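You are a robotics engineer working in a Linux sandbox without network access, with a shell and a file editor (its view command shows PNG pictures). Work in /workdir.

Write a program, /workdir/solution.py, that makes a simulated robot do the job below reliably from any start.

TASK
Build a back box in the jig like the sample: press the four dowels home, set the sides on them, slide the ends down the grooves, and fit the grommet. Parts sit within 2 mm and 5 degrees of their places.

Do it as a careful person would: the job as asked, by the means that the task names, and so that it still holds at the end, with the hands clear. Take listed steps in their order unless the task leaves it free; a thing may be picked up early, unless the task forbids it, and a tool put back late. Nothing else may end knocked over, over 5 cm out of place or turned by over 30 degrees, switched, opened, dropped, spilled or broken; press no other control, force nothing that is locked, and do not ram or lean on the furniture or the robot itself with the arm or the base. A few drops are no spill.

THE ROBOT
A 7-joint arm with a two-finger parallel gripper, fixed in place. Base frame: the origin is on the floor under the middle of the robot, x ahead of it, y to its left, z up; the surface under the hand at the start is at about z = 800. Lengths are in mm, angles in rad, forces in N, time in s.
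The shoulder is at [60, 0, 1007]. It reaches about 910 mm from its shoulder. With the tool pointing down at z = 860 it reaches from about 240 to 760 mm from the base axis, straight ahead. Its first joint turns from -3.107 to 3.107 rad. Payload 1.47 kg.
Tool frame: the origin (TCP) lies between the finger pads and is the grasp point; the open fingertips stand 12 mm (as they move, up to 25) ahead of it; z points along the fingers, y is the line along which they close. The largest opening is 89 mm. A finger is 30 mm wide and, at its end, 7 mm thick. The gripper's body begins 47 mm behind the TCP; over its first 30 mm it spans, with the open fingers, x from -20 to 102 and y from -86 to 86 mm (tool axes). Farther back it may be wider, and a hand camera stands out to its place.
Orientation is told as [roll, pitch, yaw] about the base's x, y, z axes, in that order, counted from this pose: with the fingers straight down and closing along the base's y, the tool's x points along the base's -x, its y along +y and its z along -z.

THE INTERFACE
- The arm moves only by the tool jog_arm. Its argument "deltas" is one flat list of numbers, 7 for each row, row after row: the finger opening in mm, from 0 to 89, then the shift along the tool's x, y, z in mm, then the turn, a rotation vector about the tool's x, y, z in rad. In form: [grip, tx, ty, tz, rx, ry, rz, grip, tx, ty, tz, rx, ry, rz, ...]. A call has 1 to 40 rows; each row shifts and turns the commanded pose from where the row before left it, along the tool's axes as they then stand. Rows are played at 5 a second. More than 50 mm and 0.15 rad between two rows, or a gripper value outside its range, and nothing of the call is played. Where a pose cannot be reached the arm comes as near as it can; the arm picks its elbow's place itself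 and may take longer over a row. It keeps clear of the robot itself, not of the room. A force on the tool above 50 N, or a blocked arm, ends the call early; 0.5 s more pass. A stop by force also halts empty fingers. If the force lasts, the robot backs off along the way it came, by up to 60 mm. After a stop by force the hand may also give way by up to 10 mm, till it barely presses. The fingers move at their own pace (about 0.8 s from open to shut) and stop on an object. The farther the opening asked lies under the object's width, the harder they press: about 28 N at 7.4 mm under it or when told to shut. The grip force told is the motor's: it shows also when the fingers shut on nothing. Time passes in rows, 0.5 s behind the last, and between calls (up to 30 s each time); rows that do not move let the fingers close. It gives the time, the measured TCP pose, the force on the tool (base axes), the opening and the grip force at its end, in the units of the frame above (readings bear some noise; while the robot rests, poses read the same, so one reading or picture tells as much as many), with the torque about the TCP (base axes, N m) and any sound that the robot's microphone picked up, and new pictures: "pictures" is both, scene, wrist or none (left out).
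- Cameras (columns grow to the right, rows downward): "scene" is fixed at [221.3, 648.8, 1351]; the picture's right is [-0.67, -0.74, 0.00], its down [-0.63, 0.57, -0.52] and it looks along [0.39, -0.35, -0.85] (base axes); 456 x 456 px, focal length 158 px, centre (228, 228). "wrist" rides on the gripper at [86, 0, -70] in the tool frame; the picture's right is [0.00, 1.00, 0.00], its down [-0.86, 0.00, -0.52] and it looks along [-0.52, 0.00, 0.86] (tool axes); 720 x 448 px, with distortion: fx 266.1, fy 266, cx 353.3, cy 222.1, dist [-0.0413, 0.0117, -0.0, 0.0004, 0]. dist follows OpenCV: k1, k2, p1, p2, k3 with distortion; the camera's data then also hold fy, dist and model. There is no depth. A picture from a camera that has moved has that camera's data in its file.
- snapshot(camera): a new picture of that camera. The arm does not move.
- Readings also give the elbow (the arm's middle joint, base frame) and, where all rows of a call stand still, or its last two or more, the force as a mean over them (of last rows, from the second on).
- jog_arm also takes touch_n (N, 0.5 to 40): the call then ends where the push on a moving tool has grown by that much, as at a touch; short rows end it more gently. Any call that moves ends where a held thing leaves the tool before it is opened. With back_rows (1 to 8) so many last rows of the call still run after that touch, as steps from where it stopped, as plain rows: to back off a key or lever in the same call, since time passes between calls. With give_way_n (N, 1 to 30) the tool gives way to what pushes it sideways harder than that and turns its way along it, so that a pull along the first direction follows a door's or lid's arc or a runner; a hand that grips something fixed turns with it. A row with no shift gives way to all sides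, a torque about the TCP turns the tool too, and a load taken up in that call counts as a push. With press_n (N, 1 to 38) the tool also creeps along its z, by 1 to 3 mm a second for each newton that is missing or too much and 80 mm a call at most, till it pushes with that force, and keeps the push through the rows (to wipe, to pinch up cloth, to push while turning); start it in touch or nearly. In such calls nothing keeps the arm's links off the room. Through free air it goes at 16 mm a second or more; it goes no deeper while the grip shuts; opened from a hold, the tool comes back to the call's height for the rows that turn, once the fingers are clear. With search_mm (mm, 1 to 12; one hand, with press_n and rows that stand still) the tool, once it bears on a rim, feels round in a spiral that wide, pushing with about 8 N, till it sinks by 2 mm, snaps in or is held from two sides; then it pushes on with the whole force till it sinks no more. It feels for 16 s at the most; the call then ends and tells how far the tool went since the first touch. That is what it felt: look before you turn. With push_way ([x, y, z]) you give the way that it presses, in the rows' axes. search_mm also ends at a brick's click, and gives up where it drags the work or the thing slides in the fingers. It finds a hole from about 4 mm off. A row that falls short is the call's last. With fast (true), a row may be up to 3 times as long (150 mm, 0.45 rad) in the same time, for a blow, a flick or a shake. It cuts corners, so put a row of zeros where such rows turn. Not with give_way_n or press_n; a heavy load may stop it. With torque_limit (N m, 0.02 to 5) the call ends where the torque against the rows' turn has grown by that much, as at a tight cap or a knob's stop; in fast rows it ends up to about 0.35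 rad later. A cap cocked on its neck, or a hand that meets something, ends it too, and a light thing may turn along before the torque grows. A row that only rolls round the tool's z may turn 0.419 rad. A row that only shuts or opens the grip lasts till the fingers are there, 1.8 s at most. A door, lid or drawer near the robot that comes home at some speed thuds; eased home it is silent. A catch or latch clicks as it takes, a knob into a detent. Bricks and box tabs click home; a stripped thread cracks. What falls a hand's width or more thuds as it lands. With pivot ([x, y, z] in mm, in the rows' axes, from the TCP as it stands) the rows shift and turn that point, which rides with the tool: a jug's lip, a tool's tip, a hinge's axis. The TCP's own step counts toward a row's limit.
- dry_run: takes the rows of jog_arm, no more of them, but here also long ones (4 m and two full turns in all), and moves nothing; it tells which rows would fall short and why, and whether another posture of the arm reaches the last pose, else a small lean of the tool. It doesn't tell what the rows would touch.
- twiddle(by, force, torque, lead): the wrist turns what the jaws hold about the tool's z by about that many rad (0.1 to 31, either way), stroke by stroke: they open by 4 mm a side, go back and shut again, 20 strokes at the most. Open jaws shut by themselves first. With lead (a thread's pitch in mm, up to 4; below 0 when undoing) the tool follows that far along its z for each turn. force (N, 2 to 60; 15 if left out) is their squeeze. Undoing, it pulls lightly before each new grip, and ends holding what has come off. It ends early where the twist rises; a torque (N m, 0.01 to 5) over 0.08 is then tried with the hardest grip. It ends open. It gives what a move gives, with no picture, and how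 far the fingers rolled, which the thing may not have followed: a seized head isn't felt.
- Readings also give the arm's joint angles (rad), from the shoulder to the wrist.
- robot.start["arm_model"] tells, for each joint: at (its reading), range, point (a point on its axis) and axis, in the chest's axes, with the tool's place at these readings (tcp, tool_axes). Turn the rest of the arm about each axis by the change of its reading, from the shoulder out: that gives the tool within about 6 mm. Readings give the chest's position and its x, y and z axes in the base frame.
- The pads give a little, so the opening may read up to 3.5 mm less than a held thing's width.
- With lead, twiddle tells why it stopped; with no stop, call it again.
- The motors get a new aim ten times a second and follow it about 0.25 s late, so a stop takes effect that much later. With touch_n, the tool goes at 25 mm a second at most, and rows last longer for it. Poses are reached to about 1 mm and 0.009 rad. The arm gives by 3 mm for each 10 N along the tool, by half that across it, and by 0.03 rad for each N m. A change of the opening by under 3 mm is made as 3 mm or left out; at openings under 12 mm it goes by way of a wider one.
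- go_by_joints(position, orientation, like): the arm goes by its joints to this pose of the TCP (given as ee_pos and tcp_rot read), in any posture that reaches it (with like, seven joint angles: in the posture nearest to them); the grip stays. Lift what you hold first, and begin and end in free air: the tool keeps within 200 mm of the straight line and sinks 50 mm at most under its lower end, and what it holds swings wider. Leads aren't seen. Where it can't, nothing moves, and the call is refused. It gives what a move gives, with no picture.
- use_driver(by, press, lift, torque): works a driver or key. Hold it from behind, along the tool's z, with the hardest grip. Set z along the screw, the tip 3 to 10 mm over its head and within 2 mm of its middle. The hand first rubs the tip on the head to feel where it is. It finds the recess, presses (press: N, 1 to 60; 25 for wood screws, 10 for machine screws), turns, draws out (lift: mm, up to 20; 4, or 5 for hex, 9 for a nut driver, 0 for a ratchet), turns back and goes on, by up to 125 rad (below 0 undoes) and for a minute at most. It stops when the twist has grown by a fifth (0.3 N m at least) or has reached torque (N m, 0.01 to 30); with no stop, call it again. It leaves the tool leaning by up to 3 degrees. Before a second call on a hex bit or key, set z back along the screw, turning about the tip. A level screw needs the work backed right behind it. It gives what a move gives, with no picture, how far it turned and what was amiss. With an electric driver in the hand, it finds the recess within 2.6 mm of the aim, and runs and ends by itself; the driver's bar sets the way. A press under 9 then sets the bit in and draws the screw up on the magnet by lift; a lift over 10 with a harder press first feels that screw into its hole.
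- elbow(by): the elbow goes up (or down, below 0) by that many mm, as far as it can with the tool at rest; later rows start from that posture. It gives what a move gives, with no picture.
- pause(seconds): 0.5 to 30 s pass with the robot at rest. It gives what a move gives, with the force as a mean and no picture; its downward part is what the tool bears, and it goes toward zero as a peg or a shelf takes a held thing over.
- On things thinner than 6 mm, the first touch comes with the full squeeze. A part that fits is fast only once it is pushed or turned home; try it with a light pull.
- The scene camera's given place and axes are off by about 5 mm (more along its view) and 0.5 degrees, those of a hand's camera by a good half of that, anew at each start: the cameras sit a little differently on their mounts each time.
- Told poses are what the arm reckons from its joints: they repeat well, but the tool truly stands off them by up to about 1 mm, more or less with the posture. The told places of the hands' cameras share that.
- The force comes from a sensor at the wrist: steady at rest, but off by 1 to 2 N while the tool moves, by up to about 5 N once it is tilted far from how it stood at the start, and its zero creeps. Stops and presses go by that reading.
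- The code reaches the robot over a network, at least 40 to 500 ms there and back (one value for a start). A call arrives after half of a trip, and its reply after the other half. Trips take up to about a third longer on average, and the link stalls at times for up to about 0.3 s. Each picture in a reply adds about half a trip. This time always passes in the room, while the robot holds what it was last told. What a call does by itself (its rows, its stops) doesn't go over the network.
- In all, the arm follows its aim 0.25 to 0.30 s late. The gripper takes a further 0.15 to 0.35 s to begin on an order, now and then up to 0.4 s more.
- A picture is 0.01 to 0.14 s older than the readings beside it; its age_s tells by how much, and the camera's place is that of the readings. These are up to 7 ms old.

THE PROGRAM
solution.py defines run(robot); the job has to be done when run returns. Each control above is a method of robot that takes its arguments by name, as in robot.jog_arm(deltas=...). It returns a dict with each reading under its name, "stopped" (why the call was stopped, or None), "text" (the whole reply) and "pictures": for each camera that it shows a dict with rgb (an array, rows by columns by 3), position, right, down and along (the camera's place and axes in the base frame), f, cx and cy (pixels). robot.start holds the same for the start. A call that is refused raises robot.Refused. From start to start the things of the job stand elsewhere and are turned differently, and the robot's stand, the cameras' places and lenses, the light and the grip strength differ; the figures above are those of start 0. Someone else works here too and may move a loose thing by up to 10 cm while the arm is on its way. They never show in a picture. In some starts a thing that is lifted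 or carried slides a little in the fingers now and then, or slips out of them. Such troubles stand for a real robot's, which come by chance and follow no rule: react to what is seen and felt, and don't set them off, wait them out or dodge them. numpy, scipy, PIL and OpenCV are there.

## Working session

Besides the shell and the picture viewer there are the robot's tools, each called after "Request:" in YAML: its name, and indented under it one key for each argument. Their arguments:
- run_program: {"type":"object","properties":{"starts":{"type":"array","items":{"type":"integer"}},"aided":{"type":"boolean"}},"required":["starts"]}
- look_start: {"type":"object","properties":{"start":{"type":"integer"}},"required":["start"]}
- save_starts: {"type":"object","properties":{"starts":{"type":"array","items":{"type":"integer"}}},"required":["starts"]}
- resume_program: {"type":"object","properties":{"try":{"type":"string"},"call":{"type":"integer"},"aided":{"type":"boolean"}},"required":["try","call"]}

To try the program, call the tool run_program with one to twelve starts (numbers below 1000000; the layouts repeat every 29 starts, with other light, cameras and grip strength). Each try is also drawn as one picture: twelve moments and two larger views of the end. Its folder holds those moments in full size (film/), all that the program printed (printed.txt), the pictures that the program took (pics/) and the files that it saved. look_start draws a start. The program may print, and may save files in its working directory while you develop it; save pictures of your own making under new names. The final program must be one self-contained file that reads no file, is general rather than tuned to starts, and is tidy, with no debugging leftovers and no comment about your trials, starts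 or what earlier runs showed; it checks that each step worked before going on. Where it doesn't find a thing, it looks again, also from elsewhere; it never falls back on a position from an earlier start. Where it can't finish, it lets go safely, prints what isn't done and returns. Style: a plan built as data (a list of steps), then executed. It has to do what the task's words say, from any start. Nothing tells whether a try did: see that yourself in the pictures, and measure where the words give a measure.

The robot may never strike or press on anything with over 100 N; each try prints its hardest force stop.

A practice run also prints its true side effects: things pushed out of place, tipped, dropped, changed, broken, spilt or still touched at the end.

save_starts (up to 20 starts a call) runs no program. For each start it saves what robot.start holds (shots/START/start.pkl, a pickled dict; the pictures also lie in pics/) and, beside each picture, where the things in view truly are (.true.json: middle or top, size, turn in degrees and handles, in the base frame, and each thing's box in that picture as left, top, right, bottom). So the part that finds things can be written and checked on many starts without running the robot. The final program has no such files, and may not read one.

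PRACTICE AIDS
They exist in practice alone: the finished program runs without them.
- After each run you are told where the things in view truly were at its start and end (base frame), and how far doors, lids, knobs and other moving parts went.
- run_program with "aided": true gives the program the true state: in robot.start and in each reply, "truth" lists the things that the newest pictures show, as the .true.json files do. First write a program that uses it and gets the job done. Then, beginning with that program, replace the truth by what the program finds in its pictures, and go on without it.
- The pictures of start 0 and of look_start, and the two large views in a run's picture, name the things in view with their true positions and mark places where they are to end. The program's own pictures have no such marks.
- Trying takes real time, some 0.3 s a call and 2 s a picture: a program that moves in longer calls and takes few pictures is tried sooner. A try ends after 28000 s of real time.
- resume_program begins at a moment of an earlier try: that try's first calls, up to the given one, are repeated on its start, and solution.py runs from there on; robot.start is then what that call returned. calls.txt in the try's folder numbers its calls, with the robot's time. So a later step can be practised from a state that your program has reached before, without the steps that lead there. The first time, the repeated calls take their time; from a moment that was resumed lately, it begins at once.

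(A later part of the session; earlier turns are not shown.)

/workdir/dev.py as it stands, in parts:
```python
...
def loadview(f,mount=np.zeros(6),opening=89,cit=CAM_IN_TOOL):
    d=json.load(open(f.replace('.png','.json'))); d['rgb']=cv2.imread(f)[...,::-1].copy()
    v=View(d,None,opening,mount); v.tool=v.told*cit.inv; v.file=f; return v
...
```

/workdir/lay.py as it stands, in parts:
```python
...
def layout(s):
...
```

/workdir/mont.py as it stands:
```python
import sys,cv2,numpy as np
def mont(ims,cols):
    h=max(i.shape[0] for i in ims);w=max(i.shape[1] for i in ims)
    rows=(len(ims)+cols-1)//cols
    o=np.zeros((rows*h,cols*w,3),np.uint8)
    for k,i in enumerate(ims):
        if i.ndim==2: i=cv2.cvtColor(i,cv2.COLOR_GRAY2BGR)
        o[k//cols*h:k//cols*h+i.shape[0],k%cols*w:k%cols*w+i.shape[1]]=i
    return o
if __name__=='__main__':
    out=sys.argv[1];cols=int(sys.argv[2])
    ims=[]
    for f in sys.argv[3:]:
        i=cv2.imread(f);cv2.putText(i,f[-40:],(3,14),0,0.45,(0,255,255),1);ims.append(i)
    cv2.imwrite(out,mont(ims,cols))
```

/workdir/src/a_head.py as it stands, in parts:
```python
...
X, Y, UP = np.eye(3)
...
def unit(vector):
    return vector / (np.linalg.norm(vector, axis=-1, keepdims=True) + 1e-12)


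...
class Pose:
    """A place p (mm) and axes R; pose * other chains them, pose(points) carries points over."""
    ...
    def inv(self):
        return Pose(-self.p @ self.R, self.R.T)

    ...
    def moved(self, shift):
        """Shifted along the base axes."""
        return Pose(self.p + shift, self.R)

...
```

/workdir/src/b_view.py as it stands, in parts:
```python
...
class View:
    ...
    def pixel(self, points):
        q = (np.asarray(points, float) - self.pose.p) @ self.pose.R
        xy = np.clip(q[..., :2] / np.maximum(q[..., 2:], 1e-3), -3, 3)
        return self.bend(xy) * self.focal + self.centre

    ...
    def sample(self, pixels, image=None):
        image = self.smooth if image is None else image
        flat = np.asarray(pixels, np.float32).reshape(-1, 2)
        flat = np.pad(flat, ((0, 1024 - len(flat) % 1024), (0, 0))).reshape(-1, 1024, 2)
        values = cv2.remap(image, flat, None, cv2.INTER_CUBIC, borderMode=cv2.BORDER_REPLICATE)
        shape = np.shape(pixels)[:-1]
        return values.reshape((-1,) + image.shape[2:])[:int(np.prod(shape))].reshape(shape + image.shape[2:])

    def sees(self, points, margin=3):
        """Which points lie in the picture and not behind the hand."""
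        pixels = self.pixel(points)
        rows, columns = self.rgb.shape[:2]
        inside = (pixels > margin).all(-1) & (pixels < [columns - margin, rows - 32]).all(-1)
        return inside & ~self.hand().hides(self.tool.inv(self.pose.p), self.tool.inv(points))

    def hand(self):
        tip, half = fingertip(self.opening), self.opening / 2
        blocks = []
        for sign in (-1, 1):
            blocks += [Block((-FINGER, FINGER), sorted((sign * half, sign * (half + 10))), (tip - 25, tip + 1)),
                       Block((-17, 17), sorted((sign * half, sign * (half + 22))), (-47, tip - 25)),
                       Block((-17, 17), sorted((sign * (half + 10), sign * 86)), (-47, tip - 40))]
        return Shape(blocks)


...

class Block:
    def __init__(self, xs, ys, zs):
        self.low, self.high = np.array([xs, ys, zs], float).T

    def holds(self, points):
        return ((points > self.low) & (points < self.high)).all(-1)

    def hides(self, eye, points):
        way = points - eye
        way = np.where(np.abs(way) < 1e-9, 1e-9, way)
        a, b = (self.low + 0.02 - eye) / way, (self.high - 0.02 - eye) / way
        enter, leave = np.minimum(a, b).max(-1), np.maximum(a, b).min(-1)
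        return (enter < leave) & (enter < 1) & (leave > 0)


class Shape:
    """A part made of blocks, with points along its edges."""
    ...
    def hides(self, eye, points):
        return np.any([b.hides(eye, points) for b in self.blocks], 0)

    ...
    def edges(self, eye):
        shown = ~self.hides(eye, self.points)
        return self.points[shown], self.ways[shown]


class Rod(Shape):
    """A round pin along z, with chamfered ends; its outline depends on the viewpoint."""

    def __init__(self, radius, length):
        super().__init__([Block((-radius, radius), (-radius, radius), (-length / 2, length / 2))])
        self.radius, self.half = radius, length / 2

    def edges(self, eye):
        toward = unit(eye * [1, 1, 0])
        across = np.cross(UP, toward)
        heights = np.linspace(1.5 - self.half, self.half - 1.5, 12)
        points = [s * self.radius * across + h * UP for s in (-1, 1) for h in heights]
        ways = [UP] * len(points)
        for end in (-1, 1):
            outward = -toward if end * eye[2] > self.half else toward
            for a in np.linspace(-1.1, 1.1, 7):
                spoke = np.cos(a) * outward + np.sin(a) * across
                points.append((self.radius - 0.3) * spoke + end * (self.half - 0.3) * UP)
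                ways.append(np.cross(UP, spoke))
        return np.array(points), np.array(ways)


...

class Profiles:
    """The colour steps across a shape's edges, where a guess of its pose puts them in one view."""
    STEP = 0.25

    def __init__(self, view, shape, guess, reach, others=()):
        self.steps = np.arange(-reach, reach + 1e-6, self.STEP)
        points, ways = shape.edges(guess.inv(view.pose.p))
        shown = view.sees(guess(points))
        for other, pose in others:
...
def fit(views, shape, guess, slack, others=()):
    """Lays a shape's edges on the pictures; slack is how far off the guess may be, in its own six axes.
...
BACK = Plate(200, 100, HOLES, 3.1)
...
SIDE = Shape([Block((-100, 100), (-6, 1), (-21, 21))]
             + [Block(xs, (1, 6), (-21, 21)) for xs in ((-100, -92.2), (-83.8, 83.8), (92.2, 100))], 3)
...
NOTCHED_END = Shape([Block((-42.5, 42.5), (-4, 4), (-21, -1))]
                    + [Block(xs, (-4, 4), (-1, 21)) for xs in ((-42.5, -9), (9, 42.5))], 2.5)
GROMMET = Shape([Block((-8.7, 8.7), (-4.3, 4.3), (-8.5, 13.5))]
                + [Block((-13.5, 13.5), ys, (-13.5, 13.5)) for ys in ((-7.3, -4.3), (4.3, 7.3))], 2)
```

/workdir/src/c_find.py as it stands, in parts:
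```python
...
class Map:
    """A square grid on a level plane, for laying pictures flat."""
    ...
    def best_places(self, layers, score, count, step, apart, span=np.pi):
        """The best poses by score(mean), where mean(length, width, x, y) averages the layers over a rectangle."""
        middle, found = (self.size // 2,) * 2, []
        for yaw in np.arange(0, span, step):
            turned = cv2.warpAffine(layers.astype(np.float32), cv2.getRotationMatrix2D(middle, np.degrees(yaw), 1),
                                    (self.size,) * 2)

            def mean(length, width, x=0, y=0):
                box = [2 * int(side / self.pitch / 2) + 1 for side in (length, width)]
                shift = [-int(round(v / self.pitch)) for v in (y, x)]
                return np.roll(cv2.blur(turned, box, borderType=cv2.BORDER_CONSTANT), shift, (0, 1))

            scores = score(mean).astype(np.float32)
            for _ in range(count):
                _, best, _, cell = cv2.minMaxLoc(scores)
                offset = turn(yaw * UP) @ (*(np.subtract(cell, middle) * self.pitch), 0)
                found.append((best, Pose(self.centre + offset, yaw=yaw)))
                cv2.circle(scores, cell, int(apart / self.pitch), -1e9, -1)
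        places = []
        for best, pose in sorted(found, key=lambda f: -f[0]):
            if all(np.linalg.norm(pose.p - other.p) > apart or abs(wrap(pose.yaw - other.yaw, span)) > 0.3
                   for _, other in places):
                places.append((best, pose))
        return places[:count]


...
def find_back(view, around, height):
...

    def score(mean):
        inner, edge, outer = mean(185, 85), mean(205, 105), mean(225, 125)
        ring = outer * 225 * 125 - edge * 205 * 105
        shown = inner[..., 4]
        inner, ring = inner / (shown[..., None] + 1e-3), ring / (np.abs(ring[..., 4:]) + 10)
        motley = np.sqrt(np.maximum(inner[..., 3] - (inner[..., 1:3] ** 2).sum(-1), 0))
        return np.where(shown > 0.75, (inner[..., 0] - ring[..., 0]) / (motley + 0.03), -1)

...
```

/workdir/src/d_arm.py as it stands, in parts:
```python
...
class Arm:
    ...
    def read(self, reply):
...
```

```bash
cd /workdir && cp -r src src_old && python3 - <<'E'
import re
s=open('src/b_view.py').read()
# hand model as a function
a=s.index('    def hand(self):'); b=s.index('class Block:')
s=s[:a].rstrip()+"\n\n\n"+s[b:]
s=s.replace("~self.hand().hides(","~fingers(self.opening).hides(")
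s=s.replace('''class Rod(Shape):''','''    def only(self, chosen):
        """The same part with only the edge points that chosen(x, y, z) picks."""
        some, keep = Shape(self.blocks), chosen(*self.points.T)
        some.points, some.ways = self.points[keep], self.ways[keep]
        return some


class Rounded(Shape):
    """A part whose outer corners, seen along y, are rounded."""
    RADIUS = 3

    def edges(self, eye):
        points, ways = super().edges(eye)
        beyond = np.sign(points) * np.maximum(np.abs(points) - self.high + self.RADIUS, 0) * [1, 0, 1]
        corner = (beyond[:, ::2] != 0).all(-1, keepdims=True)
        return points + corner * (self.RADIUS * unit(beyond) - beyond), ways


class Rod(Shape):''').replace("        return self.points[shown], self.ways[shown]\n\n\n    def only","        return self.points[shown], self.ways[shown]\n\n    def only")
s=s.replace("super().__init__([Block((-radius, radius), (-radius, radius), (-length / 2, length / 2))])","super().__init__([Block((-radius, radius), (-radius, radius), (-length / 2, length / 2))], 5)")
s=s.replace('''class Profiles:''','''class Group:
    """Several placed shapes taken as one, with the edges that lie near a point."""

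    def __init__(self, members, point, radius):
        self.members, self.point, self.radius = members, point, radius

    def edges(self, eye):
        found = [(pose, *shape.edges(pose.inv(eye))) for shape, pose in self.members]
        points = np.vstack([pose(points) for pose, points, _ in found])
        ways = np.vstack([ways @ pose.R.T for pose, _, ways in found])
        shown = np.linalg.norm((points - self.point)[:, :2], axis=1) < self.radius
        for shape, pose in self.members:
            shown &= ~shape.hides(pose.inv(eye), pose.inv(points + 0.001 * (eye - points))) | isinstance(shape, Rod)
        return points[shown], ways[shown]


def fingertip(opening):
    """How far the fingertips stand ahead of the TCP."""
    return np.interp(opening, [0, 30, 40, 60, 89], [25, 25, 24, 21, 12.4])


def fingers(opening):
    """The room that the fingers and their links take up, in the tool's axes."""
    tip, half, blocks = fingertip(opening), opening / 2, []
    for sign in (-1, 1):
        blocks += [Block((-15.5, 15.5), sorted((sign * half, sign * (half + 8))), (tip - 5, tip)),
                   Block((-15.5, 15.5), sorted((sign * half, sign * (half + 12))), (tip - 25, tip - 5)),
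                   Block((-17, 17), sorted((sign * half, sign * (half + 22))), (-47, tip - 25)),
                   Block((-17, 17), sorted((sign * (half + 10), sign * 86)), (-47, tip - 45))]
    return Shape(blocks)


def hand_points(opening):
    """Points all over the fingers, the gripper's body and the wrist, in the tool's axes."""
    body = [Block((-20, 102), (-60, 60), (-77, -47)), Block((-45, 45), (-60, 60), (-250, -85))]
    return Shape(fingers(opening).blocks + body, 6).points


class Profiles:''')
a=s.index('GROMMET = Shape')
s=s[:a]+'''GROMMET = Rounded([Block((-8.5, 8.5), (-4.3, 4.3), (-8.5, 13.5))]
                  + [Block((-13.5, 13.5), ys, (-13.5, 13.5)) for ys in ((-7.3, -4.3), (4.3, 7.3))], 2)
GROOVES = SIDE.only(lambda x, y, z: (abs(abs(x) - 88) < 4.3) & (y > 0) & (y < 6) & (z == 21))
NOTCH = NOTCHED_END.only(lambda x, y, z: (abs(x) == 9) & (z == 21))
'''
open('src/b_view.py','w').write(s)
s=open('src/c_find.py').read()
s=s.replace("scores = score(mean)","scores = score(mean, yaw)").replace("def score(mean):","def score(mean, _):").replace("by score(mean), where mean(length, width, x, y) averages the layers over a rectangle","by score(mean, yaw); mean(length, width, x, y) averages the layers over a rectangle")
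s+='''

def likely_places(view, centre, half, length, width, tone, count):
    """Where a level rectangle at the centre's height may lie. tone is 1 if it is light, -1 if dark, or 0."""
    pitch = float(np.clip((view.pose.p[2] - centre[2]) / 250, 0.6, 1.5))
    plane = Map(centre, min(half, 320 * pitch), pitch)
    seen = view.sees(plane.points)
    colour = np.sqrt(view.sample(view.pixel(plane.points)).clip(0) + 8)
    down, right = np.gradient(cv2.GaussianBlur(colour, (0, 0), 0.6), axis=(0, 1))
    grain = ((right + 1j * down) ** 2).sum(-1)
    strength = np.sqrt(np.abs(grain))
    grain = grain / (strength * (strength + 0.25) + 1e-9)
    light = 2 * np.log(colour.max(-1))
    layers = np.dstack([grain.real, grain.imag, np.abs(grain), light - np.median(light)]) * seen[..., None]

    def score(mean, yaw):
        lengthwise = np.float32([-np.cos(2 * yaw), -np.sin(2 * yaw), 0, 0])
        left, right = (mean(length - 3, 0, 0, y) @ lengthwise for y in (-width / 2, width / 2))
        ends = sum(mean(0, width - 2, x, 0) @ -lengthwise for x in (-length / 2, length / 2))
        inside = mean(length - 5, width - 5)
        return (left + right + 2 * np.minimum(left, right) + 0.6 * ends - inside[..., 2]
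                + 2 * np.clip(tone * inside[..., 3], -1, 1))

    return plane.best_places(layers, score, count, min(3 * pitch / length, 0.12), 8)
'''
open('src/c_find.py','w').write(s)
E
cat > t7.py <<'E'
from dev import *
from lay import layout
import time
from multiprocessing import Pool
def one(s):
    cv2.setNumThreads(1)
    c,a,g=layout(s); v=loadview(f'shots/{s}/pics/000_wrist.png'); out=[]
    B=Pose(c+[0,0,5],yaw=a)
    for name,shape,cen,z,tone in (('grooved side',SIDE,(-200,-40),26,0),('cable grommet',GROMMET,(170,0),11,-1)):
        t=time.time()
        L,W,H=shape.high-shape.low
        C=likely_places(v,B(*cen,z),300,L,W,tone,8)
        T=[np.array(t_['centre']) for t_ in g(name)]
        vis=[int(v.sees(p[None])[0]) for p in T]
        r=[]
        for sc,P in C:
            Q,q=fit([v],shape,P.moved(-H/2*UP),(4,3,2,0,0,5/L))
            ok=min(np.linalg.norm((Q.p-p)[:2]) for p in T)<10
            r.append('%s%.1f/%.2f'%('*' if ok else '',sc,q))
        out.append(f'{vis} {" ".join(r[:5])} {time.time()-t:.0f}s')
    return f'{s} '+' | '.join(out)
if __name__=='__main__':
    print(os.cpu_count())
    for r in Pool(4).imap(one,range(29)): print(r)
E
python3 t7.py; python3 - <<'E'
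from lay import *
print([(round(g('sample box')[0]['yaw']-np.degrees(a))) for c,a,g in map(layout,range(29)) if g('sample box')], layout(1)[2]('cable grommet')[0]['size'])
E
```

```text
2
0 [1, 0] *3.2/0.77 2.4/0.72 *2.3/0.78 2.3/0.60 2.1/0.45 7s | [1] *3.9/0.57 3.9/0.52 3.8/0.46 3.8/0.54 3.7/0.54 2s
1 [0, 0] 2.1/0.35 2.0/0.47 1.9/0.49 1.9/0.51 1.8/0.50 8s | [1] *4.9/0.96 4.4/0.44 4.1/0.47 4.0/0.53 4.0/0.51 2s
2 [0, 0] 1.6/0.55 1.6/0.30 1.6/0.39 1.6/0.45 1.6/0.43 8s | [1] *4.6/0.66 3.7/0.51 3.6/0.36 3.6/0.34 *3.6/0.66 3s
3 [1, 0] *2.4/0.67 2.2/0.61 2.1/0.67 2.0/0.58 2.0/0.49 9s | [1] 4.6/0.33 4.4/0.46 4.2/0.54 4.2/0.56 4.1/0.50 2s
4 [1, 1] *2.9/0.87 *2.7/0.91 2.5/0.74 2.1/0.67 2.1/0.64 7s | [1] 4.5/0.49 4.2/0.52 4.1/0.75 4.0/0.70 4.0/0.64 2s
5 [1, 0] 1.7/0.40 1.6/0.50 1.6/0.57 1.6/0.55 1.6/0.62 6s | [1] *3.6/0.73 3.5/0.50 3.4/0.58 3.4/0.49 3.4/0.51 2s
6 [1, 1] *3.4/0.89 *2.6/0.70 *2.5/0.88 2.4/0.67 2.4/0.66 5s | [1] 4.0/0.60 3.8/0.56 3.7/0.55 3.7/0.28 3.6/0.60 2s
7 [0, 1] *2.4/0.84 *2.1/0.69 1.9/0.62 1.9/0.53 1.9/0.53 7s | [1] 4.1/0.57 3.9/0.52 3.9/0.68 3.8/0.64 3.8/0.70 2s
8 [0, 1] *2.4/0.93 2.2/0.58 2.2/0.51 2.2/0.71 2.2/0.61 7s | [1] 4.1/0.59 3.9/0.66 3.9/0.46 3.8/0.45 3.8/0.58 2s
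9 [1, 0] *2.9/0.95 2.9/0.65 *2.6/0.68 2.6/0.58 2.4/0.66 8s | [1] 5.1/0.54 5.0/0.36 4.7/0.54 4.5/0.53 4.4/0.36 2s
10 [0, 0] 2.1/0.49 2.0/0.46 2.0/0.60 1.9/0.39 1.9/0.57 5s | [1] 4.3/0.47 *4.1/0.79 4.1/0.55 4.0/0.50 4.0/0.50 2s
11 [0, 0] 1.9/0.40 1.9/0.40 1.9/0.43 1.9/0.55 1.8/0.58 7s | [0] 4.3/0.43 4.1/0.76 4.1/0.48 3.9/0.45 3.9/0.40 2s
12 [0, 0] 1.5/0.55 1.3/0.56 1.2/0.50 1.2/0.53 1.1/0.49 8s | [1] *5.2/0.81 4.1/0.34 4.1/0.25 4.1/0.20 4.0/0.26 2s
13 [1, 1] *3.3/0.95 *3.3/0.88 2.8/0.70 2.7/0.73 2.6/0.65 9s | [1] *4.4/0.77 4.2/0.49 4.1/0.56 4.1/0.47 4.0/0.57 2s
14 [0, 0] 2.1/0.56 2.1/0.51 1.9/0.53 1.8/0.54 1.6/0.52 9s | [1] 4.8/0.41 *4.4/0.60 4.0/0.41 4.0/0.53 3.9/0.43 2s
15 [0, 0] 2.2/0.65 2.1/0.64 2.1/0.46 2.0/0.55 1.9/0.53 7s | [1] *4.5/0.76 4.1/0.45 4.0/0.47 3.9/0.61 3.9/0.46 2s
16 [1, 0] *2.8/0.85 2.4/0.84 2.3/0.86 2.2/0.61 2.1/0.73 6s | [1] 4.3/0.61 4.3/0.53 4.3/0.49 *4.0/0.55 4.0/0.67 2s
17 [0, 1] *3.1/0.90 2.6/0.77 2.6/0.67 2.6/0.62 *2.5/0.83 6s | [1] 4.5/0.66 4.4/0.66 4.3/0.64 4.3/0.53 4.2/0.66 2s
18 [1, 1] *2.7/0.83 2.5/0.65 *2.5/0.82 2.4/0.41 *2.4/0.66 5s | [1] 3.9/0.46 3.9/0.61 3.9/0.53 *3.9/0.36 3.8/0.54 2s
19 [1, 1] *3.2/0.81 2.4/0.75 *2.4/0.80 2.4/0.77 2.3/0.45 6s | [1] 4.4/0.47 4.4/0.46 *4.3/0.53 3.8/0.36 3.8/0.57 1s
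20 [1, 1] *3.1/0.82 *2.9/0.86 2.7/0.56 2.5/0.52 2.3/0.49 4s | [1] 4.4/0.71 4.1/0.46 *4.0/0.67 3.9/0.54 3.9/0.50 1s
21 [1, 1] *2.1/0.76 2.0/0.47 2.0/0.46 2.0/0.63 2.0/0.48 5s | [1] 4.5/0.68 *4.4/0.56 4.3/0.82 4.2/0.68 4.2/0.64 1s
22 [0, 0] 2.0/0.55 2.0/0.53 1.9/0.52 1.8/0.55 1.7/0.49 7s | [1] 3.8/0.61 3.8/0.51 *3.7/0.94 3.7/0.61 3.7/0.61 2s
23 [1, 1] *3.5/0.80 *2.3/0.80 2.2/0.64 2.1/0.49 2.1/0.46 6s | [1] 5.1/0.29 4.6/0.44 4.2/0.39 *4.0/0.62 4.0/0.51 2s
24 [1, 1] *3.4/0.70 *3.2/0.88 2.8/0.57 *2.7/0.60 2.5/0.74 7s | [1] 4.7/0.53 4.5/0.35 4.3/0.46 4.2/0.53 4.2/0.49 2s
25 [0, 0] 2.2/0.54 2.1/0.52 1.9/0.55 1.8/0.55 1.7/0.57 8s | [1] *4.1/0.84 4.0/0.53 3.7/0.62 3.6/0.54 3.5/0.54 2s
26 [1, 1] *3.3/0.94 2.4/0.67 *2.4/0.74 2.2/0.75 2.1/0.61 3s | [1] 4.2/0.54 4.1/0.46 4.0/0.52 3.9/0.53 3.8/0.43 1s
27 [0, 0] 2.1/0.61 2.0/0.56 1.8/0.61 1.8/0.59 1.8/0.62 6s | [1] 4.7/0.47 4.3/0.55 4.2/0.50 4.0/0.48 4.0/0.39 1s
28 [1, 1] *3.3/0.93 *3.1/0.92 *2.7/0.78 *2.6/0.70 2.5/0.76 4s | [1] 4.2/0.62 4.0/0.62 3.7/0.54 3.6/0.58 3.5/0.69 1s
[0, 0, 0, 0, 0] [15.0, 27.0, 27.0]
```

```bash
cd /workdir && cat > t8.py <<'E'
from dev import *
from lay import layout
rng=np.random.default_rng(0)
img=np.full((520,1240,3),255,np.uint8); D={k:[] for k in ('cloth','top','face','grom','jig')}
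POSES={}
for s in range(29):
    c,a,g=layout(s); v=loadview(f'shots/{s}/pics/000_wrist.png')
    B0=Pose(c+[0,0,5],yaw=a); B,q=fit([v],BACK,B0,(8,8,0,0,0,.03))
    if q<.5: continue
    sh=B.p-B0.p
    def col(P): P=P[v.sees(P)]; return v.sample(v.pixel(P)).clip(0)+3 if len(P) else np.ones((0,3))
    ply=col(B(rng.uniform(-1,1,(200,3))*[90,38,0]))
    if len(ply)<50: continue
    ref=np.median(ply,0); print(s,ref.round(),end='; ')
    D['cloth'].append(col(B(rng.uniform(-1,1,(120,3))*[60,10,0]+[0,-92,-16]))/ref if s not in(20,21,28,26) else np.ones((0,3)))
    D['cloth'].append(col(B(rng.uniform(-1,1,(120,3))*[10,50,0]+[138,-10,-16]))/ref)
    D['jig'].append(col(B(rng.uniform(-1,1,(40,3))*[6,35,0]+[205,-15,-6]))/ref)
    for t in g('grooved side'):
        P,q=fit([v],SIDE,Pose(t['centre']+sh,yaw=np.radians(t['yaw'])),(5,5,0,0,0,.02))
        if q>.72:
            D['top'].append(col(P(rng.uniform(-1,1,(30,3))*[80,3,0]+[0,0,21]))/ref)
            e=P.inv(v.pose.p)
            if abs(e[1])>60: D['face'].append(col(P(rng.uniform(-1,1,(30,3))*[80,0,12]+[0,6*np.sign(e[1]),0]))/ref)
    for t in g('cable grommet'):
        P,q=fit([v],GROMMET,Pose(t['centre']+sh,yaw=np.radians(t['yaw']+90)),(4,4,0,0,0,.05))
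        if q>.55: D['grom'].append(col(P(rng.uniform(-1,1,(30,3))*[6,4,10]))/ref)
for k,c in zip(('cloth','jig','top','face','grom'),((200,0,200),(0,180,0),(0,140,255),(0,0,200),(0,0,0))):
    A=np.log(np.vstack(D[k]))
    for r,g_,b in A:
        cv2.circle(img,(int(310+(r-g_)*180),int(260-(b-g_)*160)),1,c,-1)
        cv2.circle(img,(int(930+(r-g_)*180),int(100-max(r,g_,b)*140)),1,c,-1)
for x in (310,930): cv2.line(img,(x,0),(x,520),(150,150,150)); [cv2.line(img,(x+d,0),(x+d,520),(220,220,220)) for d in (-180,-90,90,180)]
for y in (100,180,260,340,420): cv2.line(img,(0,y),(620,y),(150,150,150) if y==260 else (220,220,220))
for y in (100,170,240,310,380): cv2.line(img,(620,y),(1240,y),(150,150,150) if y==100 else (220,220,220))
cv2.imwrite('v/a.png',img)
E
python3 t8.py
```

```text
0 [143. 121.  91.]; 1 [114. 100.  79.]; 2 [173. 139.  93.]; 3 [183. 149. 107.]; 4 [174. 145. 105.]; 5 [164. 139. 102.]; 6 [182. 157. 118.]; 7 [188. 162. 123.]; 8 [175. 150. 116.]; 9 [140. 132. 104.]; 10 [172. 150. 115.]; 11 [166. 141.  98.]; 12 [184. 151. 112.]; 13 [166. 144. 112.]; 14 [175. 142. 105.]; 16 [248. 197. 144.]; 17 [257. 226. 169.]; 18 [190. 161. 126.]; 19 [159. 135. 102.]; 20 [143. 128.  98.]; 21 [194. 164. 125.]; 22 [157. 130.  96.]; 23 [169. 146. 108.]; 24 [211. 182. 141.]; 25 [143. 117.  86.]; 26 [143. 120.  88.]; 27 [218. 190. 151.]; 28 [189. 166. 124.]; 
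```

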